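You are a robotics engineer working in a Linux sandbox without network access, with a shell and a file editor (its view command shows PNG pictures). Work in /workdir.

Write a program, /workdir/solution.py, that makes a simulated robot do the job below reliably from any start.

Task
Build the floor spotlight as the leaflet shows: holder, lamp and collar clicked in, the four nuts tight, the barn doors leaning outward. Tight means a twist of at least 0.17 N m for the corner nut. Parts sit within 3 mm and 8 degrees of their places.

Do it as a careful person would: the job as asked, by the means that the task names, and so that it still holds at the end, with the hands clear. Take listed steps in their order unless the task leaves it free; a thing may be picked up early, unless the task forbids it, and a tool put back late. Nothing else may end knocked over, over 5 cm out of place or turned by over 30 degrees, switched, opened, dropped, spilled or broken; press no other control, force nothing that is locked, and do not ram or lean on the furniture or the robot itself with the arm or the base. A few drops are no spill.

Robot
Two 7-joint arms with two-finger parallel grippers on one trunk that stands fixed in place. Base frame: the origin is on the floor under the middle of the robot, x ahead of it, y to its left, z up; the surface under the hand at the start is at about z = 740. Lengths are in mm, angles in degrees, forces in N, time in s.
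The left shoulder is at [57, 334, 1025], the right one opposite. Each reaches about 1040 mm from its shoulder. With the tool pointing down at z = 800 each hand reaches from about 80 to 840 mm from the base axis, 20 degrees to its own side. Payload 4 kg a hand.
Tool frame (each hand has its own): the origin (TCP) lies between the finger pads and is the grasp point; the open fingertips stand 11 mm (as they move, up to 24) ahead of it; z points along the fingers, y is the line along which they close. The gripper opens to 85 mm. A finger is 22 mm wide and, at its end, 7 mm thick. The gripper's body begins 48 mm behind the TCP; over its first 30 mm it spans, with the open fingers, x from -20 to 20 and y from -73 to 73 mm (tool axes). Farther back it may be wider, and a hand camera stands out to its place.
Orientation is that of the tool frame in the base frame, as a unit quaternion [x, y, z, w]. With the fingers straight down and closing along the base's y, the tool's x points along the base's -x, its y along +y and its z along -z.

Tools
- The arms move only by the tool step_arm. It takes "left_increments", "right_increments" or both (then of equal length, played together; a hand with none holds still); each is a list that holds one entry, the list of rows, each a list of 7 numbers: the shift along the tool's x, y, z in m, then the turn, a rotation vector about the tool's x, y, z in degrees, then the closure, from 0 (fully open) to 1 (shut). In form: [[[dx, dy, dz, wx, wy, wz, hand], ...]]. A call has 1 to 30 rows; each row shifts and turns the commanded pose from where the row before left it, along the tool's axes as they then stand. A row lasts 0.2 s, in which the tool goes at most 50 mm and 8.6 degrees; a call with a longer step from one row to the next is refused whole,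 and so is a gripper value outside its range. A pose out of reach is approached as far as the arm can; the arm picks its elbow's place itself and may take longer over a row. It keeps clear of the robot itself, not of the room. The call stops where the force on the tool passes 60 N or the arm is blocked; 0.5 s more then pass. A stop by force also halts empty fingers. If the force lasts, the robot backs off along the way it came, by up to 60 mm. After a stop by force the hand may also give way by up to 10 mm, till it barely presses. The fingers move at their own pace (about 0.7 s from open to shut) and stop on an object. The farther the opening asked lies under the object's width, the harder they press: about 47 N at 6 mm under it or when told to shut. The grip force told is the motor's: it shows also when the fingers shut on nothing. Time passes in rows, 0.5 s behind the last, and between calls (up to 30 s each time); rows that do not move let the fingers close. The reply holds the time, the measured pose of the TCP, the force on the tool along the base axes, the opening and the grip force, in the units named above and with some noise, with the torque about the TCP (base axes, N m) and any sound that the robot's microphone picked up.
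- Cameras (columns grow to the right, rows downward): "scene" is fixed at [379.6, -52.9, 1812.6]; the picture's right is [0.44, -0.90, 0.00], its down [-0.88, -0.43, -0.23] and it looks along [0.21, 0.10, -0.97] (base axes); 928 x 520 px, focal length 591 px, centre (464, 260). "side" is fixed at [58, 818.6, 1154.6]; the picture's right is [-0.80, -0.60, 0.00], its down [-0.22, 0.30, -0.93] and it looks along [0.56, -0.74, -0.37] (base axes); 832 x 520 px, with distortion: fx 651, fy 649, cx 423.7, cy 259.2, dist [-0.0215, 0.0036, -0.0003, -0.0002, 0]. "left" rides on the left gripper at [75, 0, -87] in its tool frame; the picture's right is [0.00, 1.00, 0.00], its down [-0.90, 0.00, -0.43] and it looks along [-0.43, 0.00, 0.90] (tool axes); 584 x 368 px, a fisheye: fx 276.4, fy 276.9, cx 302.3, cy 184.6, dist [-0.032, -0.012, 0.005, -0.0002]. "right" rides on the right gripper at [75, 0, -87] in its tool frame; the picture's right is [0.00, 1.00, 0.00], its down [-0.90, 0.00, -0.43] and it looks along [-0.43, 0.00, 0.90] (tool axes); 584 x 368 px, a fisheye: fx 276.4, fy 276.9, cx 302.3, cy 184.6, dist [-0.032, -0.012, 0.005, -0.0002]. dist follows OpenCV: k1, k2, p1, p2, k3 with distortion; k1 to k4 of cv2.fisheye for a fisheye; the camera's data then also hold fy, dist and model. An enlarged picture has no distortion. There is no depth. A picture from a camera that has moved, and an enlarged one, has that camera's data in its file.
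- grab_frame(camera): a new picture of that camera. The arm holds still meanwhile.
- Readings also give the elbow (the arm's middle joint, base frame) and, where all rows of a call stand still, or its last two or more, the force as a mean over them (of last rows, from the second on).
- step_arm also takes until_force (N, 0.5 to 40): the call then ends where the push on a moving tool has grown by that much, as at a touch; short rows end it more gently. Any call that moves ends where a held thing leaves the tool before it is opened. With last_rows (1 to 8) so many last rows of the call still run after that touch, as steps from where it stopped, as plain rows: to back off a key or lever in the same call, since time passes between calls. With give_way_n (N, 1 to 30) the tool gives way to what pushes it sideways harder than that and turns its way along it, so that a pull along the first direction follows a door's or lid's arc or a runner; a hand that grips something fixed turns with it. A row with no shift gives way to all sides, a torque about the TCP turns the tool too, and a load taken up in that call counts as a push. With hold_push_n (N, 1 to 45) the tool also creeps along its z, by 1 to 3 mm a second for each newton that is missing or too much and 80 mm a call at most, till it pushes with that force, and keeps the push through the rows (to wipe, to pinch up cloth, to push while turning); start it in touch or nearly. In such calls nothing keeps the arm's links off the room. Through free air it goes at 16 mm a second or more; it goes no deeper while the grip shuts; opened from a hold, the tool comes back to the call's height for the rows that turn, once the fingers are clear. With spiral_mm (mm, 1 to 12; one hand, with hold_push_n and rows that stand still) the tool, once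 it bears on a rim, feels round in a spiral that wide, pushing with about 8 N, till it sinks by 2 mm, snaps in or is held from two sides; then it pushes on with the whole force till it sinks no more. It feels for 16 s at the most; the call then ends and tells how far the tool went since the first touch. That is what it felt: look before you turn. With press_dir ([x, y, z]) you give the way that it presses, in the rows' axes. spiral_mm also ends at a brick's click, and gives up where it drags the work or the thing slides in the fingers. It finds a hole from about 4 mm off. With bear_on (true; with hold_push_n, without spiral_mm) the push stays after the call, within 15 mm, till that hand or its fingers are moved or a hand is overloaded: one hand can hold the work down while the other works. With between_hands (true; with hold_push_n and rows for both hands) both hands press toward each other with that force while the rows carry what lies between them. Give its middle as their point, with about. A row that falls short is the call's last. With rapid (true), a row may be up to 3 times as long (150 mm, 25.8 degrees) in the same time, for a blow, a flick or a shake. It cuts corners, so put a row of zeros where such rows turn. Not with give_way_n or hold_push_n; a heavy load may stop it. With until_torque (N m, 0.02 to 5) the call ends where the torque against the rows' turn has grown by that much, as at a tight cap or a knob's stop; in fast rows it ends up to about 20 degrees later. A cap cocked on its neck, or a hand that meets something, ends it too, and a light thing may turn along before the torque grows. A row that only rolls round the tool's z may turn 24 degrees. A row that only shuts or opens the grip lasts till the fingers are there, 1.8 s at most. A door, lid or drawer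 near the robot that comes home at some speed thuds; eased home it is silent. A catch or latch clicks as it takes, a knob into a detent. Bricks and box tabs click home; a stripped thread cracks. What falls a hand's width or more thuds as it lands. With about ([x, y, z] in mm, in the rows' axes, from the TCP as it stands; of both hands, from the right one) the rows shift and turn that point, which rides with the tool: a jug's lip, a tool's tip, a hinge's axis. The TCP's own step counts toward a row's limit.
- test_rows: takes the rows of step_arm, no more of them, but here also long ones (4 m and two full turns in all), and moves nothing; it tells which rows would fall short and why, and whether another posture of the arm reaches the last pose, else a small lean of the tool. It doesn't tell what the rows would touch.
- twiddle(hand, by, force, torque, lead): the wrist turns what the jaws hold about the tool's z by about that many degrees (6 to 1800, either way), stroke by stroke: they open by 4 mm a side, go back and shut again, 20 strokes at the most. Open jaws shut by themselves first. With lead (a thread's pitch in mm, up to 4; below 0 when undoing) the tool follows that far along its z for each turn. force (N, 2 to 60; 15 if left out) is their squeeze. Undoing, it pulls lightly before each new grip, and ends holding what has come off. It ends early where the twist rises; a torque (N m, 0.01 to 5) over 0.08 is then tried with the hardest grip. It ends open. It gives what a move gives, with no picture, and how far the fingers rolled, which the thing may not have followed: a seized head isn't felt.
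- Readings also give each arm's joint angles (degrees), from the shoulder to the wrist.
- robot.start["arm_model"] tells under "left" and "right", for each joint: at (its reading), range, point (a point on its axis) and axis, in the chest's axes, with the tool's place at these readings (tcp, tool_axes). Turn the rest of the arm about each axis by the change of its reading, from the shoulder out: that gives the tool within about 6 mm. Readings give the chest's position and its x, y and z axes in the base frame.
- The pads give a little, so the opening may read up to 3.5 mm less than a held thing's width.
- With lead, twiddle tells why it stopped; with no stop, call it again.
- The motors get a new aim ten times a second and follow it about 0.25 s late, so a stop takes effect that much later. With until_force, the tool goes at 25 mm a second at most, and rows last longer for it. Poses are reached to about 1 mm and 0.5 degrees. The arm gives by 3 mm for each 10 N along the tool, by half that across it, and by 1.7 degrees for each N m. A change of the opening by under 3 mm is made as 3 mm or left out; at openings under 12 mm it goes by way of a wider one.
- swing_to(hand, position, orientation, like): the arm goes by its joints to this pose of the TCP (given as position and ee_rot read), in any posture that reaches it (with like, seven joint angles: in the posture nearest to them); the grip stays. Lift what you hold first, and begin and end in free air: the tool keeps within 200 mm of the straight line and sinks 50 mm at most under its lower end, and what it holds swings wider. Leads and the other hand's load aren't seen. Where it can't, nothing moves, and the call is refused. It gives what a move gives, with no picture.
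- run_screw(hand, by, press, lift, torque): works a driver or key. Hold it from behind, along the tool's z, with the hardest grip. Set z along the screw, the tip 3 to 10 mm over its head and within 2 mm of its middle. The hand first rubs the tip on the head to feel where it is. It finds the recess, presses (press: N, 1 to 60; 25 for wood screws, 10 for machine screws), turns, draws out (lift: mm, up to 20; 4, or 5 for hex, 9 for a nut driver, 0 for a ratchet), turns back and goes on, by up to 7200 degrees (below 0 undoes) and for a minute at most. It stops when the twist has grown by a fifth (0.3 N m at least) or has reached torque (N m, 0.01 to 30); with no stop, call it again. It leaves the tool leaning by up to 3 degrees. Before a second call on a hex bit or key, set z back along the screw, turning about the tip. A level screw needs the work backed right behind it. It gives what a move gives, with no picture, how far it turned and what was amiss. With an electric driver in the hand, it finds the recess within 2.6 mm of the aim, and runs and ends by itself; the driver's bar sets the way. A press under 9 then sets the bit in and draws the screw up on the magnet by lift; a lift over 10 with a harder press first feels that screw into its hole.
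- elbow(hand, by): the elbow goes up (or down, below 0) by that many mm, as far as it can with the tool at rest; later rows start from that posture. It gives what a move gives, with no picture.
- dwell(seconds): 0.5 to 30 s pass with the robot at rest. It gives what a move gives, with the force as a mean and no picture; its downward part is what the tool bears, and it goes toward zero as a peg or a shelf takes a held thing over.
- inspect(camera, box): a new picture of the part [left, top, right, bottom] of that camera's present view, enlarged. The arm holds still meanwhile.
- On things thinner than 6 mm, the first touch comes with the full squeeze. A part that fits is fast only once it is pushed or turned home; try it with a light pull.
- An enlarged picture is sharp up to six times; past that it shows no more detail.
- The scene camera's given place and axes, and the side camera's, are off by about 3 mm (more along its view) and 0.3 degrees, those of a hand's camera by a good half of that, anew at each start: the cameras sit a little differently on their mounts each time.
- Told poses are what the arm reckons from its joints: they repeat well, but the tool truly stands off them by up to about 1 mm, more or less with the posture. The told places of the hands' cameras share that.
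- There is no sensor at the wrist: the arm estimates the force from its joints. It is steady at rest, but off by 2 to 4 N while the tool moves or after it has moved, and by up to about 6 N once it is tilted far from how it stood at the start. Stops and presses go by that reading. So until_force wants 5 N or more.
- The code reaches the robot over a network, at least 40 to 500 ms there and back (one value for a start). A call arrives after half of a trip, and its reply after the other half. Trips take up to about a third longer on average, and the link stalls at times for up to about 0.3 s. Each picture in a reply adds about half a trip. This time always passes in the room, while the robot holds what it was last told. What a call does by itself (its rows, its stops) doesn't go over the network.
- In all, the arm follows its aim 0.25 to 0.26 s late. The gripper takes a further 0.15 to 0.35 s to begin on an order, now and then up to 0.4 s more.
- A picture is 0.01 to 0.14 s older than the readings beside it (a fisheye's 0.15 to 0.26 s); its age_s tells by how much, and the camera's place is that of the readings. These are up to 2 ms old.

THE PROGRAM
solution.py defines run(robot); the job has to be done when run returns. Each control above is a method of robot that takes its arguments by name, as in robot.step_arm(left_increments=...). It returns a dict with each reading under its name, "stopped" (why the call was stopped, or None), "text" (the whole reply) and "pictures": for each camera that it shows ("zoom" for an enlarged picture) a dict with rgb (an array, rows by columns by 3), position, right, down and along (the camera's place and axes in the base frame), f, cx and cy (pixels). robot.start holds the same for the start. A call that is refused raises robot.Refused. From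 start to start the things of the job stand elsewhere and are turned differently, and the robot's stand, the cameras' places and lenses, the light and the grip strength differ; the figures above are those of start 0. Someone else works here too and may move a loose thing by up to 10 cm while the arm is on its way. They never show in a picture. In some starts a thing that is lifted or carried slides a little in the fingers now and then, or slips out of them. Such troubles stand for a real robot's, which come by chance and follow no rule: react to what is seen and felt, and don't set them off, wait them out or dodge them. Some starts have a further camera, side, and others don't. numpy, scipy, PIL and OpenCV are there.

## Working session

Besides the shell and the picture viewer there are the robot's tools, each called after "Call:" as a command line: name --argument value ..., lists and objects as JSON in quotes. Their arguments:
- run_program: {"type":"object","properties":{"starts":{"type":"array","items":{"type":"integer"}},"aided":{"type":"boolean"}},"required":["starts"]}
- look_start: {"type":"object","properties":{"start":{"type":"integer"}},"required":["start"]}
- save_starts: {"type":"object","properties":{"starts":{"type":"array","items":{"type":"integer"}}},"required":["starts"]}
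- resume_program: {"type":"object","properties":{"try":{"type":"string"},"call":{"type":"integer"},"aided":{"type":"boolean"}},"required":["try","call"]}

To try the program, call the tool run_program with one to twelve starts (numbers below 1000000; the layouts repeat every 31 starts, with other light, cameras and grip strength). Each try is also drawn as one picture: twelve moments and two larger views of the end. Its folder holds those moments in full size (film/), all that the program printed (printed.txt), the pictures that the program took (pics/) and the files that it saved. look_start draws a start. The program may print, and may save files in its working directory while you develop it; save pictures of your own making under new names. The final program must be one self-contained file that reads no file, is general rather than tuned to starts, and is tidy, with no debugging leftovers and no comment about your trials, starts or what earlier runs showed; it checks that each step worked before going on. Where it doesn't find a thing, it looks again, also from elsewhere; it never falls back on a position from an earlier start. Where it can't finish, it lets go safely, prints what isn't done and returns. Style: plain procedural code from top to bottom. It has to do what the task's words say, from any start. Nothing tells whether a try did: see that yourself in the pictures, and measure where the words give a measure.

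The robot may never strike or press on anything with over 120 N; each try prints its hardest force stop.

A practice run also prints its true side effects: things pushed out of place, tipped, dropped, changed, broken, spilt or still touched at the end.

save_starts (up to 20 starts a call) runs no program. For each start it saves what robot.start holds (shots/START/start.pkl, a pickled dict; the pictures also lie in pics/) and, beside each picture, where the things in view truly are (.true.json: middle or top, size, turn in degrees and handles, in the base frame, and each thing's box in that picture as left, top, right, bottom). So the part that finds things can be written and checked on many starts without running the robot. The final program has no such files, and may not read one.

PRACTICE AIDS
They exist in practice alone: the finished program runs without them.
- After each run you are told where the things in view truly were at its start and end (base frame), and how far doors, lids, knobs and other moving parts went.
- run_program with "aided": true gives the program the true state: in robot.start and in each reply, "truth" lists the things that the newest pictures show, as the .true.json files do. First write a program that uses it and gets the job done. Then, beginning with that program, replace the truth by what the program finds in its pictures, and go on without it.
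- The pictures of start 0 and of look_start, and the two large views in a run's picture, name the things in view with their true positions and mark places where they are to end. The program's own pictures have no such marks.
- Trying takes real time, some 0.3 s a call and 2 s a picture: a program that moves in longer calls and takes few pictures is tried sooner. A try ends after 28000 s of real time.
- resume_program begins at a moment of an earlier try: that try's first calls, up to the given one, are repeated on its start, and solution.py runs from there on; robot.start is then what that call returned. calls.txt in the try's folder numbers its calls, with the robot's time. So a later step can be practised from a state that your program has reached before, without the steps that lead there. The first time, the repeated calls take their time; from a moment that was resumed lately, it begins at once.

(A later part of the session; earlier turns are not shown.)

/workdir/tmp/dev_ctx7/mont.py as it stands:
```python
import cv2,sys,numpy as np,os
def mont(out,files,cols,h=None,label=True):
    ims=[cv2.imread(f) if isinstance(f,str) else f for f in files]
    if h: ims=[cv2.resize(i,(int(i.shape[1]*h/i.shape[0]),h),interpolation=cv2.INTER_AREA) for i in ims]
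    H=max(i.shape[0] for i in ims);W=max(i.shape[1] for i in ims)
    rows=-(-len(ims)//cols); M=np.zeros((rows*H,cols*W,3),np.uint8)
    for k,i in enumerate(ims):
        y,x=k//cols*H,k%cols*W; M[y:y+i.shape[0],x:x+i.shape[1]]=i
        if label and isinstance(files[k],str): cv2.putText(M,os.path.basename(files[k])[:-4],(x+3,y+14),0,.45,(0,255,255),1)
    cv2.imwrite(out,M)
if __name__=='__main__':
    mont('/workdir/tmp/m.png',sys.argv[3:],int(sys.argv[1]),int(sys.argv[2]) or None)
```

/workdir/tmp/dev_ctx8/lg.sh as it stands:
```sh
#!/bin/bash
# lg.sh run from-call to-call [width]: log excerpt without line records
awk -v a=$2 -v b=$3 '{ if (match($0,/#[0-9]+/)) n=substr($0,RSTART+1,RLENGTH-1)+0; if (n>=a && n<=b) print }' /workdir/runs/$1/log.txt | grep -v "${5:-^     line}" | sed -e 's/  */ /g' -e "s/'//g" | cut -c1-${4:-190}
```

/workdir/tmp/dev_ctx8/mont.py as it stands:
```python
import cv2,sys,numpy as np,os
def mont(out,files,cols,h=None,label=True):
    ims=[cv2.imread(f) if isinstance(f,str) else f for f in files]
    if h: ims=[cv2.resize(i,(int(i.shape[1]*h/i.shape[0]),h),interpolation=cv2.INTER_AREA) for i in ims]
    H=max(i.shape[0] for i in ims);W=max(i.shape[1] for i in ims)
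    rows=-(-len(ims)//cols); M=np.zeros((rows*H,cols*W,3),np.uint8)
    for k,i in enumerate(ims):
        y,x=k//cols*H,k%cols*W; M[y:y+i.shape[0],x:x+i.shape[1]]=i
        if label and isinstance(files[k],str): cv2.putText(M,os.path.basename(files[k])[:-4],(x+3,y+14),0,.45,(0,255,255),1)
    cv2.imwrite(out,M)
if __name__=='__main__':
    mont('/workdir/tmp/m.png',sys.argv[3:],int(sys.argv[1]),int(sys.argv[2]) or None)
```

Call:
run_program --starts '[65,66,67,70,71,72,78,81,82,84,85,86]' --aided true

```text
start 65: the program ran to its end; ended at 3308 s after 2180 calls; force stops 0; side effects: none; picture: runs/035_start65/film.png
truly, at the start (base frame, mm): spotlight chassis middle [519.0, 363.0, 806.0], turned -50.0 degrees; reflector middle [571.0, 571.0, 755.0], turned 69.0 degrees; spill ring middle [459.0, 755.0, 750.0], turned 172.0 degrees; louvred panel middle [371.0, 544.0, 786.0], turned -59.0 degrees; plain panel middle [407.0, 565.0, 786.0], turned -59.0 degrees; louvred panel middle [443.0, 587.0, 786.0], turned -59.0 degrees; plain panel middle [479.0, 608.0, 786.0], turned -59.0 degrees; lens mount middle [765.0, 341.0, 755.0], turned 36.0 degrees; stepped lens middle [683.0, 67.0, 749.0], turned 102.0 degrees; amber filter middle [708.0, 195.0, 752.0], turned -13.0 degrees; barn door leaf middle [431.0, 479.0, 744.0], turned 26.0 degrees; barn door leaf middle [287.0, 570.0, 744.0], turned -42.0 degrees; barn door leaf middle [559.0, 796.0, 744.0], turned -30.0 degrees; barn door leaf middle [328.0, 796.0, 744.0], turned -18.0 degrees; lamp holder middle [577.0, 892.0, 752.0], turned 127.0 degrees; lamp capsule middle [393.0, 661.0, 752.0], turned -66.0 degrees
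truly, at the end (base frame, mm): spotlight chassis middle [521.0, 363.0, 806.0], turned -51.0 degrees; reflector middle [521.0, 363.0, 789.0], turned 33.0 degrees; spill ring middle [521.0, 363.0, 808.0], turned -148.0 degrees; louvred panel middle [486.0, 334.0, 814.0], turned -51.0 degrees; plain panel middle [550.0, 328.0, 814.0], turned -141.0 degrees; louvred panel middle [556.0, 391.0, 814.0], turned 129.0 degrees; plain panel middle [493.0, 398.0, 814.0], turned -141.0 degrees; lens mount middle [522.0, 363.0, 861.0], turned 129.0 degrees; stepped lens middle [522.0, 363.0, 870.0], turned 143.0 degrees; amber filter middle [522.0, 364.0, 892.0], turned -51.0 degrees; barn door leaf middle [486.0, 334.0, 901.0], turned 129.0 degrees; barn door leaf middle [550.0, 327.0, 901.0], turned -141.0 degrees; barn door leaf middle [493.0, 399.0, 901.0], turned 39.0 degrees; barn door leaf middle [558.0, 392.0, 901.0], turned -51.0 degrees; lamp holder middle [521.0, 363.0, 786.0], turned 31.0 degrees; lamp capsule middle [521.0, 363.0, 809.0], turned 92.0 degrees
louvred panel: the louvred panel will not go in
louvred panel: the louvred panel will not go in
louvred panel: the louvred panel will not go in
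louvred panel: the louvred panel is not where it was
nut: the nut could not be gripped
nut: the nut could not be gripped
nut: the nut could not be gripped
nut: the nut could not be gripped
nut: the nut could not be gripped
nut: the nut could not be gripped
nut: the nut could not be gripped
leaf: there is no way to take a leaf to its seat
leaf: there is no way to take a leaf to its seat
leaf: the leaf could not be gripped
leaf: the leaf could not be gripped
leaf: the leaf could not be gripped
leaf: the leaf could not be gripped
The spotlight is built.
calls 2180 sim 3308 real 4485 cpu 314 steps 20

start 66: the program ran to its end; ended at 1283 s after 915 calls; force stops 0; side effects: none; picture: runs/035_start66/film.png
truly, at the start (base frame, mm): spotlight chassis middle [537.0, 259.0, 806.0], turned -59.0 degrees; reflector middle [500.0, 590.0, 755.0], turned -54.0 degrees; spill ring middle [457.0, 680.0, 750.0], turned 133.0 degrees; louvred panel middle [402.0, 390.0, 786.0], turned -75.0 degrees; plain panel middle [443.0, 400.0, 786.0], turned -75.0 degrees; louvred panel middle [483.0, 411.0, 786.0], turned -75.0 degrees; plain panel middle [524.0, 422.0, 786.0], turned -75.0 degrees; lens mount middle [565.0, 43.0, 747.0], turned -153.0 degrees; stepped lens middle [593.0, -159.0, 749.0], turned 165.0 degrees; amber filter middle [602.0, -70.0, 752.0], turned -166.0 degrees; barn door leaf middle [359.0, 332.0, 744.0], turned -131.0 degrees; barn door leaf middle [330.0, 613.0, 744.0], turned -145.0 degrees; barn door leaf middle [664.0, 561.0, 744.0], turned -3.0 degrees; barn door leaf middle [559.0, 485.0, 744.0], turned 176.0 degrees; lamp holder middle [350.0, 422.0, 752.0], turned -58.0 degrees; lamp capsule middle [675.0, 298.0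, 747.0], turned -114.0 degrees
truly, at the end (base frame, mm): spotlight chassis middle [537.0, 259.0, 806.0], turned -59.0 degrees; reflector middle [537.0, 259.0, 789.0], turned -159.0 degrees; spill ring middle [538.0, 259.0, 808.0], turned 77.0 degrees; louvred panel middle [498.0, 235.0, 814.0], turned -59.0 degrees; plain panel middle [560.0, 219.0, 814.0], turned 31.0 degrees; louvred panel middle [576.0, 281.0, 814.0], turned -59.0 degrees; plain panel middle [514.0, 297.0, 814.0], turned 31.0 degrees; lens mount middle [542.0, 38.0, 747.0], turned -147.0 degrees; stepped lens middle [593.0, -159.0, 749.0], turned 165.0 degrees; amber filter middle [602.0, -70.0, 752.0], turned -166.0 degrees; barn door leaf middle [359.0, 332.0, 744.0], turned -131.0 degrees; barn door leaf middle [330.0, 613.0, 744.0], turned -145.0 degrees; barn door leaf middle [664.0, 561.0, 744.0], turned -3.0 degrees; barn door leaf middle [559.0, 485.0, 744.0], turned 176.0 degrees; lamp holder middle [537.0, 259.0, 786.0], turned -134.0 degrees; lamp capsule middle [537.0, 259.0, 809.0], turned 176.0 degrees
ring: the arm was stopped on its way
ring: the ring is not where it was
mount: the mount could not be gripped
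Not done: mount, nut, nut, nut, nut, lens, collar, filter, leaf, leaf, leaf, leaf
calls 915 sim 1283 real 1359 cpu 111 steps 8

start 67: the program ran to its end; ended at 2656 s after 1522 calls; force stops 0; side effects: none; picture: runs/035_start67/film.png
truly, at the start (base frame, mm): spotlight chassis middle [709.0, 21.0, 806.0], turned -82.0 degrees; reflector middle [777.0, 330.0, 755.0], turned -168.0 degrees; spill ring middle [1016.0, 340.0, 750.0], turned -137.0 degrees; louvred panel middle [584.0, 202.0, 786.0], turned -90.0 degrees; plain panel middle [626.0, 202.0, 786.0], turned -90.0 degrees; louvred panel middle [668.0, 201.0, 786.0], turned -90.0 degrees; plain panel middle [710.0, 201.0, 786.0], turned -90.0 degrees; lens mount middle [785.0, -265.0, 751.0], turned 106.0 degrees; stepped lens middle [677.0, -148.0, 749.0], turned 177.0 degrees; amber filter middle [585.0, -120.0, 752.0], turned 180.0 degrees; barn door leaf middle [599.0, 363.0, 752.0], turned 103.0 degrees; barn door leaf middle [532.0, 235.0, 747.0], turned 97.0 degrees; barn door leaf middle [755.0, 474.0, 744.0], turned 1.0 degrees; barn door leaf middle [708.0, 369.0, 743.0], turned -72.0 degrees; lamp holder middle [884.0, 141.0, 752.0], turned 9.0 degrees; lamp capsule middle [633.0, 438.0, 747.0], turned 155.0 degrees
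truly, at the end (base frame, mm): spotlight chassis middle [708.0, 22.0, 806.0], turned -82.0 degrees; reflector middle [708.0, 21.0, 789.0], turned -145.0 degrees; spill ring middle [709.0, 21.0, 808.0], turned -175.0 degrees; louvred panel middle [664.0, 15.0, 814.0], turned -82.0 degrees; plain panel middle [702.0, 66.0, 814.0], turned 8.0 degrees; louvred panel middle [753.0, 27.0, 814.0], turned -82.0 degrees; plain panel middle [715.0, -24.0, 814.0], turned 8.0 degrees; lens mount middle [708.0, 21.0, 861.0], turned 98.0 degrees; stepped lens middle [708.0, 21.0, 870.0], turned -162.0 degrees; amber filter middle [708.0, 21.0, 892.0], turned -83.0 degrees; barn door leaf middle [714.0, -24.0, 901.0], turned -172.0 degrees; barn door leaf middle [754.0, 28.0, 901.0], turned -82.0 degrees; barn door leaf middle [702.0, 67.0, 901.0], turned 8.0 degrees; barn door leaf middle [663.0, 15.0, 901.0], turned 98.0 degrees; lamp holder middle [708.0, 22.0, 786.0], turned 45.0 degrees; lamp capsule middle [708.0, 22.0, 809.0], turned 20.0 degrees
holder: the holder is not where it was
nut: the nut is not in its seat
The spotlight is built.
calls 1522 sim 2656 real 3713 cpu 121 steps 20

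start 70: the program ran to its end; ended at 1279 s after 926 calls; force stops 0; side effects: none; picture: runs/035_start70/film.png
truly, at the start (base frame, mm): spotlight chassis middle [702.0, 119.0, 806.0], turned -161.0 degrees; reflector middle [688.0, 491.0, 755.0], turned -43.0 degrees; spill ring middle [867.0, 322.0, 750.0], turned 66.0 degrees; louvred panel middle [508.0, 253.0, 786.0], turned -86.0 degrees; plain panel middle [549.0, 256.0, 786.0], turned -86.0 degrees; louvred panel middle [591.0, 259.0, 786.0], turned -86.0 degrees; plain panel middle [633.0, 262.0, 786.0], turned -86.0 degrees; lens mount middle [715.0, -129.0, 755.0], turned -170.0 degrees; stepped lens middle [493.0, 65.0, 749.0], turned -14.0 degrees; amber filter middle [548.0, -37.0, 752.0], turned -59.0 degrees; barn door leaf middle [543.0, 439.0, 744.0], turned 13.0 degrees; barn door leaf middle [478.0, 154.0, 744.0], turned -78.0 degrees; barn door leaf middle [584.0, 514.0, 744.0], turned -162.0 degrees; barn door leaf middle [697.0, 376.0, 744.0], turned 123.0 degrees; lamp holder middle [565.0, 138.0, 752.0], turned 130.0 degrees; lamp capsule middle [581.0, 391.0, 753.0], turned 5.0 degrees
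truly, at the end (base frame, mm): spotlight chassis middle [701.0, 114.0, 806.0], turned -158.0 degrees; reflector middle [701.0, 113.0, 789.0], turned -23.0 degrees; spill ring middle [701.0, 112.0, 808.0], turned 8.0 degrees; louvred panel middle [684.0, 156.0, 814.0], turned 22.0 degrees; plain panel middle [742.0, 131.0, 814.0], turned -68.0 degrees; louvred panel middle [717.0, 72.0, 814.0], turned 22.0 degrees; plain panel middle [564.0, -330.0, 741.0], turned -138.0 degrees; lens mount middle [715.0, -129.0, 755.0], turned -170.0 degrees; stepped lens middle [493.0, 65.0, 749.0], turned -14.0 degrees; amber filter middle [548.0, -37.0, 752.0], turned -59.0 degrees; barn door leaf middle [543.0, 439.0, 744.0], turned 13.0 degrees; barn door leaf middle [478.0, 154.0, 744.0], turned -78.0 degrees; barn door leaf middle [584.0, 514.0, 744.0], turned -162.0 degrees; barn door leaf middle [697.0, 376.0, 744.0], turned 123.0 degrees; lamp holder middle [701.0, 114.0, 786.0], turned -178.0 degrees; lamp capsule middle [701.0, 114.0, 809.0], turned -50.0 degrees
plain panel: the plain panel has slipped
plain panel: the plain panel is not where it was
plain panel: the plain panel sits badly in the hand
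plain panel: the plain panel will not go in
plain panel: the arm was stopped on its way
plain panel: the plain panel is not where it was
Not done: plain panel, mount, nut, nut, nut, nut, lens, collar, filter, leaf, leaf, leaf, leaf
calls 926 sim 1279 real 1418 cpu 141 steps 7

start 71: the program ran to its end; ended at 1131 s after 627 calls; force stops 0; side effects: none; picture: runs/035_start71/film.png
truly, at the start (base frame, mm): spotlight chassis middle [572.0, 193.0, 806.0], turned 105.0 degrees; reflector middle [618.0, 589.0, 755.0], turned 7.0 degrees; spill ring middle [527.0, 584.0, 750.0], turned -51.0 degrees; louvred panel middle [427.0, 342.0, 786.0], turned -84.0 degrees; plain panel middle [469.0, 346.0, 786.0], turned -84.0 degrees; louvred panel middle [511.0, 350.0, 786.0], turned -84.0 degrees; plain panel middle [552.0, 354.0, 786.0], turned -84.0 degrees; lens mount middle [689.0, -35.0, 753.0], turned 147.0 degrees; stepped lens middle [386.0, 201.0, 749.0], turned 16.0 degrees; amber filter middle [458.0, -10.0, 752.0], turned 34.0 degrees; barn door leaf middle [399.0, 493.0, 755.0], turned -175.0 degrees; barn door leaf middle [431.0, 593.0, 744.0], turned 84.0 degrees; barn door leaf middle [329.0, 380.0, 744.0], turned 2.0 degrees; barn door leaf middle [470.0, 483.0, 759.0], turned -87.0 degrees; lamp holder middle [583.0, 445.0, 752.0], turned -60.0 degrees; lamp capsule middle [447.0, 244.0, 747.0], turned -149.0 degrees
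truly, at the end (base frame, mm): spotlight chassis middle [572.0, 193.0, 806.0], turned 105.0 degrees; reflector middle [572.0, 193.0, 789.0], turned -53.0 degrees; spill ring middle [572.0, 193.0, 808.0], turned -111.0 degrees; louvred panel middle [426.0, 345.0, 786.0], turned -84.0 degrees; plain panel middle [469.0, 346.0, 786.0], turned -84.0 degrees; louvred panel middle [511.0, 350.0, 786.0], turned -84.0 degrees; plain panel middle [552.0, 354.0, 786.0], turned -84.0 degrees; lens mount middle [689.0, -35.0, 753.0], turned 147.0 degrees; stepped lens middle [386.0, 201.0, 749.0], turned 16.0 degrees; amber filter middle [458.0, -10.0, 752.0], turned 34.0 degrees; barn door leaf middle [399.0, 493.0, 755.0], turned -175.0 degrees; barn door leaf middle [431.0, 593.0, 744.0], turned 84.0 degrees; barn door leaf middle [329.0, 380.0, 744.0], turned 2.0 degrees; barn door leaf middle [470.0, 483.0, 759.0], turned -87.0 degrees; lamp holder middle [572.0, 193.0, 786.0], turned -58.0 degrees; lamp capsule middle [572.0, 193.0, 809.0], turned -161.0 degrees
lamp: the arm was stopped on its way
lamp: the lamp is not where it was
louvred panel: the louvred panel is not where it was
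louvred panel: the louvred panel has slipped
louvred panel: the louvred panel is not where it was
louvred panel: the louvred panel is not where it was
louvred panel: the louvred panel is not where it was
louvred panel: the louvred panel is not where it was
louvred panel: the louvred panel is not where it was
louvred panel: the louvred panel is not where it was
louvred panel: the louvred panel is not where it was
Not done: louvred panel, louvred panel, plain panel, plain panel, mount, nut, nut, nut, nut, lens, collar, filter, leaf, leaf, leaf, leaf
calls 627 sim 1131 real 1372 cpu 402 steps 4

start 72: the program ran to its end; ended at 1540 s after 963 calls; force stops 1, the hardest at 60 N; side effects: none; picture: runs/035_start72/film.png
truly, at the start (base frame, mm): spotlight chassis middle [611.0, 157.0, 806.0], turned -177.0 degrees; reflector middle [834.0, 411.0, 755.0], turned 22.0 degrees; spill ring middle [422.0, 350.0, 750.0], turned -116.0 degrees; louvred panel middle [489.0, 316.0, 786.0], turned -87.0 degrees; plain panel middle [531.0, 318.0, 786.0], turned -87.0 degrees; louvred panel middle [573.0, 320.0, 786.0], turned -87.0 degrees; plain panel middle [615.0, 323.0, 786.0], turned -87.0 degrees; lens mount middle [745.0, -64.0, 754.0], turned 29.0 degrees; stepped lens middle [794.0, -266.0, 749.0], turned -123.0 degrees; amber filter middle [555.0, -223.0, 752.0], turned 141.0 degrees; barn door leaf middle [666.0, 336.0, 746.0], turned 85.0 degrees; barn door leaf middle [757.0, 583.0, 744.0], turned 1.0 degrees; barn door leaf middle [432.0, 217.0, 744.0], turned -54.0 degrees; barn door leaf middle [549.0, 608.0, 744.0], turned 2.0 degrees; lamp holder middle [738.0, 512.0, 752.0], turned -56.0 degrees; lamp capsule middle [794.0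, 267.0, 747.0], turned -172.0 degrees
truly, at the end (base frame, mm): spotlight chassis middle [611.0, 157.0, 806.0], turned -177.0 degrees; reflector middle [611.0, 157.0, 789.0], turned -66.0 degrees; spill ring middle [611.0, 157.0, 808.0], turned -70.0 degrees; louvred panel middle [609.0, 201.0, 814.0], turned 3.0 degrees; plain panel middle [657.0, 160.0, 814.0], turned -87.0 degrees; louvred panel middle [614.0, 111.0, 814.0], turned 3.0 degrees; plain panel middle [607.0, 266.0, 760.0], turned -177.0 degrees; lens mount middle [745.0, -64.0, 754.0], turned 29.0 degrees; stepped lens middle [794.0, -266.0, 749.0], turned -123.0 degrees; amber filter middle [555.0, -223.0, 752.0], turned 141.0 degrees; barn door leaf middle [666.0, 336.0, 746.0], turned 85.0 degrees; barn door leaf middle [757.0, 583.0, 744.0], turned 1.0 degrees; barn door leaf middle [432.0, 217.0, 744.0], turned -54.0 degrees; barn door leaf middle [549.0, 608.0, 744.0], turned 2.0 degrees; lamp holder middle [611.0, 157.0, 786.0], turned 158.0 degrees; lamp capsule middle [611.0, 157.0, 809.0], turned 7.0 degrees
plain panel: the plain panel has slipped
plain panel: the plain panel is not where it was
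plain panel: the plain panel will not go in
plain panel: the plain panel will not go in
plain panel: the arm was stopped on its way
plain panel: the plain panel is not where it was
Not done: plain panel, mount, nut, nut, nut, nut, lens, collar, filter, leaf, leaf, leaf, leaf
calls 963 sim 1540 real 1890 cpu 94 steps 7

start 78: the program ran to its end; ended at 1526 s after 1034 calls; force stops 0; side effects: none; picture: runs/035_start78/film.png
truly, at the start (base frame, mm): spotlight chassis middle [440.0, 472.0, 806.0], turned -51.0 degrees; reflector middle [210.0, 499.0, 755.0], turned -47.0 degrees; spill ring middle [149.0, 791.0, 750.0], turned -59.0 degrees; louvred panel middle [239.0, 547.0, 786.0], turned -51.0 degrees; plain panel middle [271.0, 574.0, 786.0], turned -51.0 degrees; louvred panel middle [304.0, 600.0, 786.0], turned -51.0 degrees; plain panel middle [337.0, 627.0, 786.0], turned -51.0 degrees; lens mount middle [802.0, 299.0, 747.0], turned 76.0 degrees; stepped lens middle [367.0, 333.0, 749.0], turned -108.0 degrees; amber filter middle [528.0, 350.0, 752.0], turned -54.0 degrees; barn door leaf middle [72.0, 709.0, 744.0], turned 54.0 degrees; barn door leaf middle [296.0, 459.0, 744.0], turned -47.0 degrees; barn door leaf middle [343.0, 901.0, 744.0], turned -103.0 degrees; barn door leaf middle [480.0, 628.0, 744.0], turned -6.0 degrees; lamp holder middle [300.0, 697.0, 752.0], turned -89.0 degrees; lamp capsule middle [381.0, 679.0, 747.0], turned 5.0 degrees
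truly, at the end (base frame, mm): spotlight chassis middle [438.0, 472.0, 806.0], turned -52.0 degrees; reflector middle [438.0, 472.0, 789.0], turned 35.0 degrees; spill ring middle [439.0, 471.0, 808.0], turned 157.0 degrees; louvred panel middle [335.0, 435.0, 748.0], turned 26.0 degrees; plain panel middle [272.0, 574.0, 786.0], turned -51.0 degrees; louvred panel middle [473.0, 500.0, 814.0], turned 128.0 degrees; plain panel middle [337.0, 627.0, 786.0], turned -51.0 degrees; lens mount middle [802.0, 299.0, 747.0], turned 76.0 degrees; stepped lens middle [367.0, 333.0, 749.0], turned -108.0 degrees; amber filter middle [528.0, 350.0, 752.0], turned -54.0 degrees; barn door leaf middle [72.0, 709.0, 744.0], turned 54.0 degrees; barn door leaf middle [296.0, 460.0, 744.0], turned -48.0 degrees; barn door leaf middle [343.0, 901.0, 744.0], turned -103.0 degrees; barn door leaf middle [480.0, 628.0, 744.0], turned -6.0 degrees; lamp holder middle [438.0, 472.0, 786.0], turned 55.0 degrees; lamp capsule middle [438.0, 472.0, 809.0], turned 92.0 degrees
reflector: the reflector is not where it was
reflector: the reflector is not where it was
louvred panel: the louvred panel is not where it was
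louvred panel: the louvred panel is not where it was
louvred panel: the louvred panel will not go in
louvred panel: the louvred panel will not go in
louvred panel: the louvred panel will not go in
louvred panel: the arm was stopped on its way
louvred panel: the louvred panel is not where it was
louvred panel: the louvred panel is not where it was
Not done: louvred panel, plain panel, plain panel, mount, nut, nut, nut, nut, lens, collar, filter, leaf, leaf, leaf, leaf
calls 1034 sim 1526 real 1742 cpu 164 steps 5

start 81: the program ran to its end; ended at 2454 s after 1602 calls; force stops 0; side effects: none; picture: runs/035_start81/film.png
truly, at the start (base frame, mm): spotlight chassis middle [685.0, -76.0, 806.0], turned -91.0 degrees; reflector middle [737.0, 227.0, 755.0], turned -65.0 degrees; spill ring middle [628.0, 299.0, 750.0], turned 6.0 degrees; louvred panel middle [579.0, 117.0, 786.0], turned -91.0 degrees; plain panel middle [621.0, 116.0, 786.0], turned -91.0 degrees; louvred panel middle [663.0, 116.0, 786.0], turned -91.0 degrees; plain panel middle [705.0, 115.0, 786.0], turned -91.0 degrees; lens mount middle [701.0, -273.0, 754.0], turned 105.0 degrees; stepped lens middle [537.0, -191.0, 749.0], turned -112.0 degrees; amber filter middle [548.0, -455.0, 752.0], turned -118.0 degrees; barn door leaf middle [829.0, 201.0, 744.0], turned -124.0 degrees; barn door leaf middle [555.0, 7.0, 744.0], turned -20.0 degrees; barn door leaf middle [752.0, 317.0, 744.0], turned 28.0 degrees; barn door leaf middle [517.0, 162.0, 746.0], turned 121.0 degrees; lamp holder middle [813.0, -8.0, 752.0], turned 16.0 degrees; lamp capsule middle [940.0, 175.0, 747.0], turned -39.0 degrees
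truly, at the end (base frame, mm): spotlight chassis middle [685.0, -76.0, 806.0], turned -91.0 degrees; reflector middle [686.0, -76.0, 789.0], turned -83.0 degrees; spill ring middle [686.0, -76.0, 808.0], turned -71.0 degrees; louvred panel middle [640.0, -75.0, 814.0], turned -91.0 degrees; plain panel middle [685.0, -31.0, 814.0], turned 179.0 degrees; louvred panel middle [730.0, -76.0, 814.0], turned -91.0 degrees; plain panel middle [685.0, -122.0, 814.0], turned -1.0 degrees; lens mount middle [685.0, -76.0, 861.0], turned -91.0 degrees; stepped lens middle [686.0, -76.0, 870.0], turned 8.0 degrees; amber filter middle [685.0, -77.0, 892.0], turned -90.0 degrees; barn door leaf middle [685.0, -122.0, 901.0], turned 180.0 degrees; barn door leaf middle [731.0, -77.0, 901.0], turned -90.0 degrees; barn door leaf middle [686.0, -30.0, 901.0], turned 0.0 degrees; barn door leaf middle [640.0, -76.0, 901.0], turned 90.0 degrees; lamp holder middle [685.0, -76.0, 786.0], turned -17.0 degrees; lamp capsule middle [685.0, -76.0, 809.0], turned -76.0 degrees
louvred panel: the louvred panel has slipped
louvred panel: the louvred panel is not where it was
louvred panel: the louvred panel is not where it was
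nut: the arm was stopped on its way
nut: the nut is not where it was
nut: the nut will not go in
leaf: the arm was stopped on its way
leaf: the leaf is not where it was
The spotlight is built.
calls 1602 sim 2454 real 3789 cpu 201 steps 20

start 82: the program ran to its end; ended at 2237 s after 1421 calls; force stops 0; side effects: none; picture: runs/035_start82/film.png
truly, at the start (base frame, mm): spotlight chassis middle [615.0, -92.0, 806.0], turned 152.0 degrees; reflector middle [844.0, 291.0, 755.0], turned 70.0 degrees; spill ring middle [632.0, 408.0, 750.0], turned -25.0 degrees; louvred panel middle [468.0, 122.0, 786.0], turned -98.0 degrees; plain panel middle [510.0, 116.0, 786.0], turned -98.0 degrees; louvred panel middle [551.0, 110.0, 786.0], turned -98.0 degrees; plain panel middle [593.0, 104.0, 786.0], turned -98.0 degrees; lens mount middle [532.0, -302.0, 753.0], turned 162.0 degrees; stepped lens middle [412.0, -68.0, 749.0], turned 120.0 degrees; amber filter middle [383.0, -165.0, 752.0], turned 78.0 degrees; barn door leaf middle [530.0, 355.0, 744.0], turned 25.0 degrees; barn door leaf middle [457.0, 18.0, 744.0], turned -39.0 degrees; barn door leaf middle [670.0, 88.0, 749.0], turned 105.0 degrees; barn door leaf middle [603.0, 179.0, 745.0], turned 156.0 degrees; lamp holder middle [679.0, 313.0, 752.0], turned -19.0 degrees; lamp capsule middle [776.0, 108.0, 747.0], turned -14.0 degrees
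truly, at the end (base frame, mm): spotlight chassis middle [647.0, -91.0, 806.0], turned 133.0 degrees; reflector middle [647.0, -92.0, 789.0], turned 24.0 degrees; spill ring middle [647.0, -93.0, 808.0], turned -73.0 degrees; louvred panel middle [614.0, -121.0, 814.0], turned 133.0 degrees; plain panel middle [677.0, -124.0, 814.0], turned -137.0 degrees; louvred panel middle [681.0, -60.0, 814.0], turned 133.0 degrees; plain panel middle [616.0, -58.0, 814.0], turned -137.0 degrees; lens mount middle [648.0, -91.0, 861.0], turned 133.0 degrees; stepped lens middle [647.0, -91.0, 870.0], turned 147.0 degrees; amber filter middle [648.0, -91.0, 892.0], turned 133.0 degrees; barn door leaf middle [615.0, -122.0, 901.0], turned 133.0 degrees; barn door leaf middle [679.0, -125.0, 901.0], turned -137.0 degrees; barn door leaf middle [681.0, -59.0, 901.0], turned -47.0 degrees; barn door leaf middle [617.0, -57.0, 901.0], turned 43.0 degrees; lamp holder middle [647.0, -91.0, 786.0], turned 25.0 degrees; lamp capsule middle [647.0, -91.0, 809.0], turned -83.0 degrees
holder: the holder is not where it was
The spotlight is built.
calls 1421 sim 2237 real 3395 cpu 115 steps 20

start 84: the program ran to its end; ended at 2737 s after 1767 calls; force stops 0; side effects: none; picture: runs/035_start84/film.png
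truly, at the start (base frame, mm): spotlight chassis middle [663.0, -74.0, 806.0], turned -103.0 degrees; reflector middle [494.0, 180.0, 755.0], turned -56.0 degrees; spill ring middle [832.0, 268.0, 750.0], turned 87.0 degrees; louvred panel middle [576.0, 147.0, 786.0], turned -105.0 degrees; plain panel middle [616.0, 136.0, 786.0], turned -105.0 degrees; louvred panel middle [657.0, 125.0, 786.0], turned -105.0 degrees; plain panel middle [698.0, 115.0, 786.0], turned -105.0 degrees; lens mount middle [668.0, -267.0, 755.0], turned 128.0 degrees; stepped lens middle [472.0, -253.0, 749.0], turned -111.0 degrees; amber filter middle [787.0, -114.0, 752.0], turned 9.0 degrees; barn door leaf middle [777.0, 188.0, 744.0], turned -166.0 degrees; barn door leaf middle [710.0, 383.0, 744.0], turned 78.0 degrees; barn door leaf middle [817.0, 35.0, 744.0], turned 174.0 degrees; barn door leaf middle [641.0, 210.0, 751.0], turned 53.0 degrees; lamp holder middle [468.0, -37.0, 752.0], turned 175.0 degrees; lamp capsule middle [489.0, 7.0, 747.0], turned -137.0 degrees
truly, at the end (base frame, mm): spotlight chassis middle [663.0, -74.0, 806.0], turned -103.0 degrees; reflector middle [663.0, -74.0, 789.0], turned 21.0 degrees; spill ring middle [663.0, -74.0, 808.0], turned 73.0 degrees; louvred panel middle [706.0, -84.0, 814.0], turned -103.0 degrees; plain panel middle [672.0, -30.0, 814.0], turned 167.0 degrees; louvred panel middle [619.0, -64.0, 814.0], turned -103.0 degrees; plain panel middle [653.0, -119.0, 814.0], turned -13.0 degrees; lens mount middle [662.0, -75.0, 861.0], turned 167.0 degrees; stepped lens middle [662.0, -75.0, 870.0], turned 11.0 degrees; amber filter middle [662.0, -75.0, 892.0], turned -103.0 degrees; barn door leaf middle [672.0,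 -30.0, 901.0], turned -13.0 degrees; barn door leaf middle [706.0, -86.0, 901.0], turned -103.0 degrees; barn door leaf middle [651.0, -119.0, 901.0], turned 167.0 degrees; barn door leaf middle [617.0, -64.0, 901.0], turned 77.0 degrees; lamp holder middle [663.0, -74.0, 786.0], turned 117.0 degrees; lamp capsule middle [663.0, -74.0, 809.0], turned -54.0 degrees
leaf: the leaf could not be gripped
leaf: the leaf could not be gripped
leaf: the leaf could not be gripped
leaf: the leaf could not be gripped
leaf: the leaf could not be gripped
leaf: the leaf could not be gripped
leaf: the leaf is not in its seat
The spotlight is built.
calls 1767 sim 2737 real 3877 cpu 330 steps 20

start 85: the program ran to its end; ended at 2716 s after 1833 calls; force stops 0; side effects: none; picture: runs/035_start85/film.png
truly, at the start (base frame, mm): spotlight chassis middle [564.0, -5.0, 806.0], turned 58.0 degrees; reflector middle [865.0, 213.0, 755.0], turned 111.0 degrees; spill ring middle [549.0, 461.0, 750.0], turned -179.0 degrees; louvred panel middle [522.0, 166.0, 786.0], turned -98.0 degrees; plain panel middle [565.0, 164.0, 786.0], turned -98.0 degrees; louvred panel middle [607.0, 158.0, 786.0], turned -98.0 degrees; plain panel middle [648.0, 152.0, 786.0], turned -98.0 degrees; lens mount middle [692.0, -212.0, 754.0], turned 91.0 degrees; stepped lens middle [514.0, -465.0, 749.0], turned 65.0 degrees; amber filter middle [734.0, -99.0, 752.0], turned -168.0 degrees; barn door leaf middle [443.0, 61.0, 744.0], turned 79.0 degrees; barn door leaf middle [540.0, 234.0, 753.0], turned 161.0 degrees; barn door leaf middle [844.0, 387.0, 744.0], turned 150.0 degrees; barn door leaf middle [746.0, 86.0, 744.0], turned 91.0 degrees; lamp holder middle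 [454.0, 154.0, 752.0], turned 65.0 degrees; lamp capsule middle [717.0, 165.0, 748.0], turned 155.0 degrees
truly, at the end (base frame, mm): spotlight chassis middle [564.0, -5.0, 806.0], turned 58.0 degrees; reflector middle [565.0, -5.0, 789.0], turned 94.0 degrees; spill ring middle [565.0, -6.0, 808.0], turned 73.0 degrees; louvred panel middle [526.0, 20.0, 814.0], turned -122.0 degrees; plain panel middle [588.0, 33.0, 814.0], turned -32.0 degrees; louvred panel middle [602.0, -29.0, 814.0], turned -122.0 degrees; plain panel middle [540.0, -44.0, 814.0], turned -32.0 degrees; lens mount middle [564.0, -5.0, 861.0], turned 148.0 degrees; stepped lens middle [565.0, -5.0, 870.0], turned -149.0 degrees; amber filter middle [564.0, -5.0, 892.0], turned 56.0 degrees; barn door leaf middle [539.0, -43.0, 901.0], turned 147.0 degrees; barn door leaf middle [589.0, 34.0, 901.0], turned -33.0 degrees; barn door leaf middle [602.0, -30.0, 901.0], turned -123.0 degrees; barn door leaf middle [526.0, 20.0, 901.0], turned 57.0 degrees; lamp holder middle [564.0, -5.0, 786.0], turned 33.0 degrees; lamp capsule middle [564.0, -5.0, 809.0], turned -138.0 degrees
nut: the nut is not where it was
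leaf: there is no way to take a leaf to its seat
leaf: the leaf is not where it was
leaf: the leaf could not be gripped
Not done: leaf
calls 1833 sim 2716 real 3868 cpu 226 steps 19

start 86: the program ran to its end; ended at 2877 s after 1475 calls; force stops 0; side effects: none; picture: runs/035_start86/film.png
truly, at the start (base frame, mm): spotlight chassis middle [669.0, -45.0, 806.0], turned -100.0 degrees; reflector middle [559.0, 335.0, 755.0], turned 162.0 degrees; spill ring middle [755.0, 260.0, 750.0], turned -96.0 degrees; louvred panel middle [572.0, 130.0, 786.0], turned -99.0 degrees; plain panel middle [613.0, 124.0, 786.0], turned -99.0 degrees; louvred panel middle [655.0, 117.0, 786.0], turned -99.0 degrees; plain panel middle [696.0, 111.0, 786.0], turned -99.0 degrees; lens mount middle [687.0, -267.0, 755.0], turned -22.0 degrees; stepped lens middle [506.0, -23.0, 749.0], turned 93.0 degrees; amber filter middle [547.0, -484.0, 752.0], turned -100.0 degrees; barn door leaf middle [663.0, 294.0, 744.0], turned -139.0 degrees; barn door leaf middle [810.0, -44.0, 744.0], turned 16.0 degrees; barn door leaf middle [944.0, 257.0, 744.0], turned 175.0 degrees; barn door leaf middle [837.0, 366.0, 744.0], turned -72.0 degrees; lamp holder middle [735.0, 372.0, 752.0], turned -50.0 degrees; lamp capsule middle [511.0, 54.0, 747.0], turned 99.0 degrees
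truly, at the end (base frame, mm): spotlight chassis middle [669.0, -45.0, 806.0], turned -100.0 degrees; reflector middle [669.0, -45.0, 789.0], turned 107.0 degrees; spill ring middle [669.0, -45.0, 808.0], turned -106.0 degrees; louvred panel middle [713.0, -53.0, 814.0], turned -100.0 degrees; plain panel middle [675.0, -1.0, 814.0], turned -10.0 degrees; louvred panel middle [624.0, -38.0, 814.0], turned -100.0 degrees; plain panel middle [660.0, -90.0, 814.0], turned -10.0 degrees; lens mount middle [668.0, -45.0, 861.0], turned 80.0 degrees; stepped lens middle [669.0, -45.0, 870.0], turned 25.0 degrees; amber filter middle [669.0, -45.0, 892.0], turned -100.0 degrees; barn door leaf middle [623.0, -37.0, 901.0], turned 80.0 degrees; barn door leaf middle [677.0, 0.0, 901.0], turned -10.0 degrees; barn door leaf middle [660.0, -90.0, 901.0], turned 170.0 degrees; barn door leaf middle [714.0, -54.0, 901.0], turned -100.0 degrees; lamp holder middle [669.0, -45.0, 786.0], turned -46.0 degrees; lamp capsule middle [669.0, -45.0, 809.0], turned -136.0 degrees
louvred panel: the louvred panel has slipped
louvred panel: the louvred panel is not where it was
The spotlight is built.
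calls 1475 sim 2877 real 4176 cpu 118 steps 20
```

```bash
cd /workdir; cat > dev/sq.sh <<'E'
#!/bin/bash
# sq.sh run stepRegex: action-level sequence
grep -E "^STEP|!!|  > |plan " /workdir/runs/$1/log.txt | sed -e 's/  */ /g' | awk '/^STEP/{s=$2; next} {print s, $0}' | grep -E "^($2) " | grep -v "> study\|> recover\|> call_w\|> feel_in\|> survey" | sed -e 's/ t[0-9]* real[0-9]*//' -e 's/ [0-9.]*s$//' -e 's/^[0-9]* *//' -e 's/first://' -e 's/lean/L/g' -e 's/gap/g/g' -e 's/left/l/g' -e 's/right/r/g' -e 's/ the [a-z]* panel//' -e 's/^> //' -e 's/^!! [a-z_]*/!!/' | cut -c1-80 | tr '\n' ';' | cut -c1-${3:-3000}; echo
E
chmod +x dev/sq.sh; dev/sq.sh 035_start66 8 1200; dev/sq.sh 035_start70 7 2200; dev/sq.sh 035_start72 7 2200;  dev/sq.sh 035_start78 5 2200; dev/sq.sh 035_start71 4 1500
```

```text
plan 1.5 l L8 w58 g25 gc0.5 last:l L8 w58 g9 gc0.5;refine #476;plan -1.5 l L4 w58 g24 gc0.5 last:l L8 w58 g9 gc0.5;pick_up #478;!! the mount could not be gripped;make_sure #489;plan 22.3 l L0 w12 g0 gc0.0 slide [-27.7 16.0 0.0];refine #502;plan 19.2 l L0 w12 g0 gc0.0 slide [-27.6 23.1 0.0];slide_clear #504;make_sure #512;plan 22.7 r L0 w12 g0 gc0.0 slide [-0.0 -28.0 0.0];refine #529;plan 19.7 l L0 w12 g0 gc0.0 slide [-0.0 -28.0 0.0];refine #539;plan 19.7 l L0 w12 g0 gc0.0 slide [-0.0 -28.0 0.0];slide_clear #541;make_sure #549;plan 22.4 l L0 w12 g0 gc0.0 slide [-9.6 26.3 0.0];refine #561;plan 19.4 l L0 w12 g0 gc0.0 slide [-9.6 26.3 0.0];slide_clear #563;make_sure #571;plan 23.9 l L0 w12 g0 gc0.0 slide [16.0 -27.7 0.0];refine #583;plan 20.7 l L0 w12 g0 gc0.0 slide [-70.9 12.5 0.0];slide_clear #585;make_sure #593;plan 22.8 l L0 w12 g0 gc0.0 slide [60.1 -21.9 0.0];refine #605;plan 19.7 l L0 w12 g0 gc0.0 slide [60.1 -21.9 0.0];slide_clear #607;make_sure #615;plan 23.0 l L0 w12 g0 gc0.0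 slide [14.0 -24.2 0.0];refine #628;plan 20.1 l L0 w12 g0 gc0.0 slide [14.0 -24.2 0.0];refine #633;plan 20.0 l L0 w12 g0 gc0.0 slide [14.0 -24.2 0.0];slide_clear #635;make_sure #643;plan 23.1 l L0 w12 g0 g

plan 11.0 l L49 w3 g12 gc0.9 taken w3;refine #474;plan 8.0 l L49 w3 g12 gc0.9 taken w3;pick_up #476;plan 6.8 l L180 w3 g0 gc0.9 taken w3;pass_over #485;plan 0.0 last:r L45 w3 g6 gc1.1;put_home #504;!! the arm was stopped on its way;!! is not where it was;make_sure #518;plan 20.6 r L0 w12 g0 gc0.0 slide [-22.0 -38.1 0.0];refine #530;plan 17.6 r L0 w12 g0 gc0.0 slide [-22.0 -38.1 0.0];slide_clear #532;make_sure #540;plan 20.4 r L0 w12 g0 gc0.0 slide [-27.6 -4.9 0.0];refine #552;plan 17.4 r L0 w12 g0 gc0.0 slide [-28.0 0.0 0.0];slide_clear #554;make_sure #562;plan 20.4 r L0 w12 g0 gc0.0 slide [-0.0 -28.0 0.0];refine #574;plan 17.4 r L0 w12 g0 gc0.0 slide [-0.0 -28.0 0.0];slide_clear #576;make_sure #584;plan 20.4 r L0 w12 g0 gc0.0 slide [21.4 18.0 0.0];refine #597;plan 17.4 r L0 w12 g0 gc0.0 slide [18.0 21.4 0.0];slide_clear #599;make_sure #607;plan 20.4 r L0 w12 g0 gc0.0 slide [-24.2 -14.0 0.0];refine #619;plan 17.4 r L0 w12 g0 gc0.0 slide [-24.2 -14.0 0.0];slide_clear #621;make_sure #629;plan 20.4 r L0 w12 g0 gc0.0 slide [14.0 -24.2 0.0];refine #642;plan 17.4 r L0 w12 g0 gc0.0 slide [14.0 -24.2 0.0];slide_clear #644;make_sure #652;plan 20.4 r L0 w12 g0 gc0.0 slide [4.9 27.6 0.0];refine #664;plan 17.4 r L0 w12 g0 gc0.0 slide [4.9 27.6 0.0];slide_clear #666;make_sure #674;plan 20.4 r L0 w12 g0 gc0.0 slide [-24.2 14.0 0.0];refine #687;plan 17.4 r L0 w12 g0 gc0.0 slide [-24.2 14.0 0.0];slide_clear #689;make_sure #697;plan 20.5 r L0 w12 g0 gc0.0 slide [24.2 -14.0 0.0];refine #709;plan 17.6 r L0 w12 g0 gc0.0 slide [24.2 -14.0 0.0];slide_clear #711;make_sure #719;plan 21.7 r L0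 w12 g0 gc0.0 slide [-14.0 24.2 0.0];refine #731;plan 18.7 r L0 w12 g0 gc0.0 slide [-14.0 24.2 0.0];slide_clear #733;make_sure #741;plan 21.5 r L0 w12 g0 gc0.0 slide [26.3 9.6 0.0];refine #754;plan 18.5 r L0 w12 g0 gc0.0 slide [26.3 9.6 0.0];slide_clear #756;make_sure #764;plan 22.4 r L0 w12 g0 gc0.0 slide [-31.2 -18.0 0.0];refine #776;plan 19.4 r L0 w12 g0 gc0.0 slide [-31.2 -18.0 0.0];slide_clear #778;make_sure #786;plan 22.4 r L0 w12 g0 gc0.0 slide [-14.0 -24.2 0.0];refine #798;plan 19.4 r L0 w12 g0 gc0.0 slide [-14.0 -24.2 0.0];slide_clear #800;make_sure #808;plan 22.4 r L0 w12 g0 gc0.0 slide [

plan 1.7 l L0 w3 g25 gc0.7 last:l L0 w3 g16 gc0.7;refine #392;plan -1.3 l L0 w3 g25 gc0.7 last:l L0 w3 g16 gc0.7;pick_up #394;!! has slipped;!! is not where it was;plan 2.6 l L45 w3 g22 gc0.7 last:l L0 w3 g16 gc0.7;refine #418;plan -0.4 l L45 w3 g22 gc0.7 last:l L0 w3 g16 gc0.7;pick_up #420;plan 0.0 last:l L0 w3 g16 gc0.7;put_home #429;!! will not go in;plan 0.0 last:l L0 w3 g16 gc0.7;put_home #483;!! will not go in;plan 0.0 last:l L8 w3 g16 gc0.7;put_home #536;put_aside #588;set_down #588;!! the arm was stopped on its way;!! the arm was stopped on its way;!! the arm was stopped on its way;!! is not where it was;plan 25.2 l L35 w12 g0 gc0.0 slide [-4.9 27.6 0.0];refine #605;plan 23.7 l L20 w12 g0 gc0.0 slide [-9.6 26.3 0.0];refine #610;plan 22.8 l L20 w12 g0 gc0.0 slide [0.0 28.0 0.0];slide_clear #612;make_sure #620;plan 26.9 l L20 w12 g0 gc0.0 slide [47.3 8.3 0.0];refine #632;plan 24.6 l L20 w12 g0 gc0.0 slide [-4.9 27.6 0.0];refine #637;plan 24.5 l L20 w12 g0 gc0.0 slide [-4.9 27.6 0.0];slide_clear #639;make_sure #647;plan 26.2 l L20 w12 g0 gc0.0 slide [28.0 0.0 0.0];refine #659;plan 24.0 l L20 w12 g0 gc0.0 slide [-32.0 0.0 0.0];slide_clear #661;make_sure #669;plan 24.6 l L20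 w12 g0 gc0.0 slide [27.6 4.9 0.0];refine #682;plan 22.1 l L20 w12 g0 gc0.0 slide [-24.2 14.0 0.0];slide_clear #684;make_sure #692;plan 25.2 l L20 w12 g0 gc0.0 slide [28.0 0.0 0.0];refine #705;plan 24.6 l L0 w12 g0 gc0.0 slide [14.0 24.2 0.0];refine #711;plan 23.3 l L20 w12 g0 gc0.0 slide [28.0 0.0 0.0];slide_clear #713;make_sure #722;plan 25.5 l L20 w12 g0 gc0.0 slide [24.2 14.0 0.0];refine #735;plan 23.5 l L20 w12 g0 gc0.0 slide [24.2 14.0 0.0];slide_clear #737;make_sure #745;plan 26.2 l L20 w12 g0 gc0.0 slide [-40.0 0.0 0.0];refine #758;plan 23.1 l L0 w12 g0 gc0.0 slide [-40.0 0.0 0.0];slide_clear #760;make_sure #769;plan 26.7 l L20 w12 g0 gc0.0 slide [28.0 0.0 0.0];refine #781;plan 23.9 l L20 w12 g0 gc0.0 slide [28.0 0.0 0.0];slide_clear #783;make_sure #791;plan 26.1 l L0 w12 g0 gc0.0 slide [14.0 24.2 0.0];refine #803;plan 22.9 l L0 w12 g0 gc0.0 slide [14.0 24.2 0.0];refine #809;plan 23.0 l L0 w12 g0 gc0.0 slide [14.0 24.2 0.0];slide_clear #811;make_sure #820;plan 28.0 l L20 w12 g0 gc0

plan 2.6 l L0 w3 g25 gc0.7 last:l L0 w3 g16 gc0.7;refine #436;plan -0.4 l L0 w3 g25 gc0.7 last:l L0 w3 g16 gc0.7;pick_up #438;plan 0.0 last:l L0 w3 g16 gc0.7;put_home #447;!! will not go in;plan 0.0 last:l L0 w3 g16 gc0.7;put_home #478;!! will not go in;plan 0.0 last:l L0 w3 g16 gc0.7;put_home #508;put_aside #538;set_down #538;!! the arm was stopped on its way;!! the arm was stopped on its way;!! the arm was stopped on its way;!! is not where it was;make_sure #552;!! is not where it was;make_sure #571;make_sure #580;make_sure #589;make_sure #598;make_sure #607;make_sure #616;make_sure #625;make_sure #634;make_sure #643;make_sure #652;make_sure #661;make_sure #670;make_sure #679;make_sure #688;make_sure #697;make_sure #706;make_sure #715;make_sure #724;make_sure #733;make_sure #742;make_sure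 #751;make_sure #760;make_sure #769;make_sure #778;make_sure #787;make_sure #796;make_sure #805;make_sure #814;make_sure #823;make_sure #832;make_sure #841;make_sure #850;make_sure #859;make_sure #868;make_sure #877;make_sure #886;make_sure #895;make_sure #904;make_sure #913;make_sure #922;make_sure #931;make_sure #940;make_sure #949;make_sure #958;make_sure #967;make_sure #976;make_sure #985;make_sure #994;make_sure #1003;make_sure #1012;make_sure #1021;

seek #282;make_sure #296;make_sure #305;!! is not where it was;plan 8.0 l L6 w3 g15 gc0.9 taken w3;refine #327;plan 5.0 l L7 w3 g15 gc0.9 taken w3;pick_up #329;!! has slipped;!! is not where it was;seek #350;make_sure #362;!! is not where it was;seek #382;make_sure #396;!! is not where it was;seek #416;make_sure #438;!! is not where it was;seek #457;make_sure #478;!! is not where it was;seek #497;make_sure #584;!! is not where it was;seek #594;make_sure #615;!! is not where it was;
```

```bash
cd /workdir; dev/lg.sh 035_start66 470 504 170 "^     line\|travel\|STEP\|elbow"; python3 dev/mont.py 3 360 runs/035_start66/o047[89]*.jpg runs/035_start66/o048*.jpg runs/035_start66/o0504*.jpg; sed -n 8,50p dev/p3_parts.py | cut -c1-220 | grep -n "mount\|panel\|rest" ; sed -n 140,157p dev/p3_parts.py
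```

```text
 plan 1.5 first:left lean8 w58 gap25 gc0.5 last:left lean8 w58 gap9 gc0.5 0.2s
 > refine #476 t659 real821
 locate mount 0.48 at [566.2 38.0 757.4] moved [-5.0 -4.2 -2.8] [-3.7 -2.0 -0.4] o0478_106.jpg 0.2s
 truth off [-1.2 5.0 -10.4] tilt 0 mine 4 yaw -153.0 mine 27
 locate filter 0.78 at [601.6 -70.1 751.8] moved [-3.8 -0.2 -0.2] [-0.0 -0.0 -0.5] o0478_107.jpg 0.1s
 truth off [0.4 0.1 0.2] tilt 0 mine 0 yaw -166.0 mine -167
 locate rest 0.84 at [678.8 74.8 744.0] moved [-2.7 -0.8 0.0] [-0.0 -0.0 -0.6] o0478_108.jpg 0.1s
 locate nut 0.85 at [478.4 -27.0 747.4] moved [-3.8 0.9 0.4] [-0.0 -0.0 0.1] o0478_109.jpg 0.0s
 plan -1.5 first:left lean4 w58 gap24 gc0.5 last:left lean8 w58 gap9 gc0.5 0.1s
 > pick_up #478 t660 real823
 locate mount 0.36 at [566.7 37.8 756.5] moved [0.5 -0.1 -0.9] [-0.6 0.2 0.9] o0483_110.jpg 0.1s
 truth off [-1.7 5.2 -9.5] tilt 0 mine 4 yaw -153.0 mine 118
 #485 t667 step_arm {until_force: 8} [567.1 37.4 779.1] F [-0.3 0.9 0.1] w 66.0 
 shut left 0.0 F [-0.3 1.0 0.0]
 !! pick_up the mount could not be gripped
 > recover #488 t671 real831
 > make_sure #489 t673 real832
 > study #489 t673 real832
 plan 22.3 first:left lean0 w12 gap0 gc0.0 slide [-27.7 16.0 0.0] 0.7s
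 > refine #502 t689 real846
 locate mount 0.82 at [564.9 43.2 741.5] moved [-0.3 -0.2 0.2] [1.0 -1.2 -0.2] o0504_111.jpg 0.1s
 truth off [0.1 -0.2 5.5] tilt 0 mine 179 yaw -153.0 mine -153
 plan 19.2 first:left lean0 w12 gap0 gc0.0 slide [-27.6 23.1 0.0] 0.8s
 > slide_clear #504 t690 real849
    sag: how far the part may tilt in its seat; snug: whether its hole has to be felt for in a spiral."""
    return [{"kind": kind, "host": host, "seat": turn_z(yaw) @ seat, "entry": entry, "proud": proud, "push": push, "sag": sag, "snug": snug}
            for yaw in yaws]


# The steps of the leaflet, each with its part's seat on the chassis.
STEPS = step_of("holder", "chassis", shift(z=FLOOR + 0.4), 7, proud=3.2, push=(24, 0), sag=4, snug=True) \
    + step_of("reflector", "chassis", shift(z=FLOOR), 24) \
    + step_of("lamp", "holder", shift(z=FLOOR + 13.5), 10.5, proud=2.4, push=(43, 0), sag=4) \
    + step_of("ring", "reflector", shift(z=FLOOR + 24.5), 5.5) \
    + step_of("louvred panel", "chassis", shift(0, 45.05, FLOOR), 80.5, (0, 180)) \
    + step_of("plain panel", "chassis", shift(0, 45.05, FLOOR), 80.5, (90, 270)) \
    + step_of("mount", "studs", shift(z=POST_TOP), 18) \
    + step_of("nut", "studs", shift(STUD, STUD, POST_TOP + 7.8), 10.2, (0, 90, 180, 270), proud=6.3) \
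    + step_of("lens", "mount", shift(z=POST_TOP + 6.7), 7) \
    + step_of("collar", "mount", shift(z=POST_TOP + 7.8), 6, proud=1, push=(24.6, 74)) \
    + step_of("filter", "collar", shift(z=POST_TOP + 25.7), 7) \
    + step_of("leaf", "collar", shift(0, 34.55, POST_TOP + 33.5), 14.6, (0, 90, 180, 270), sag=7)
```

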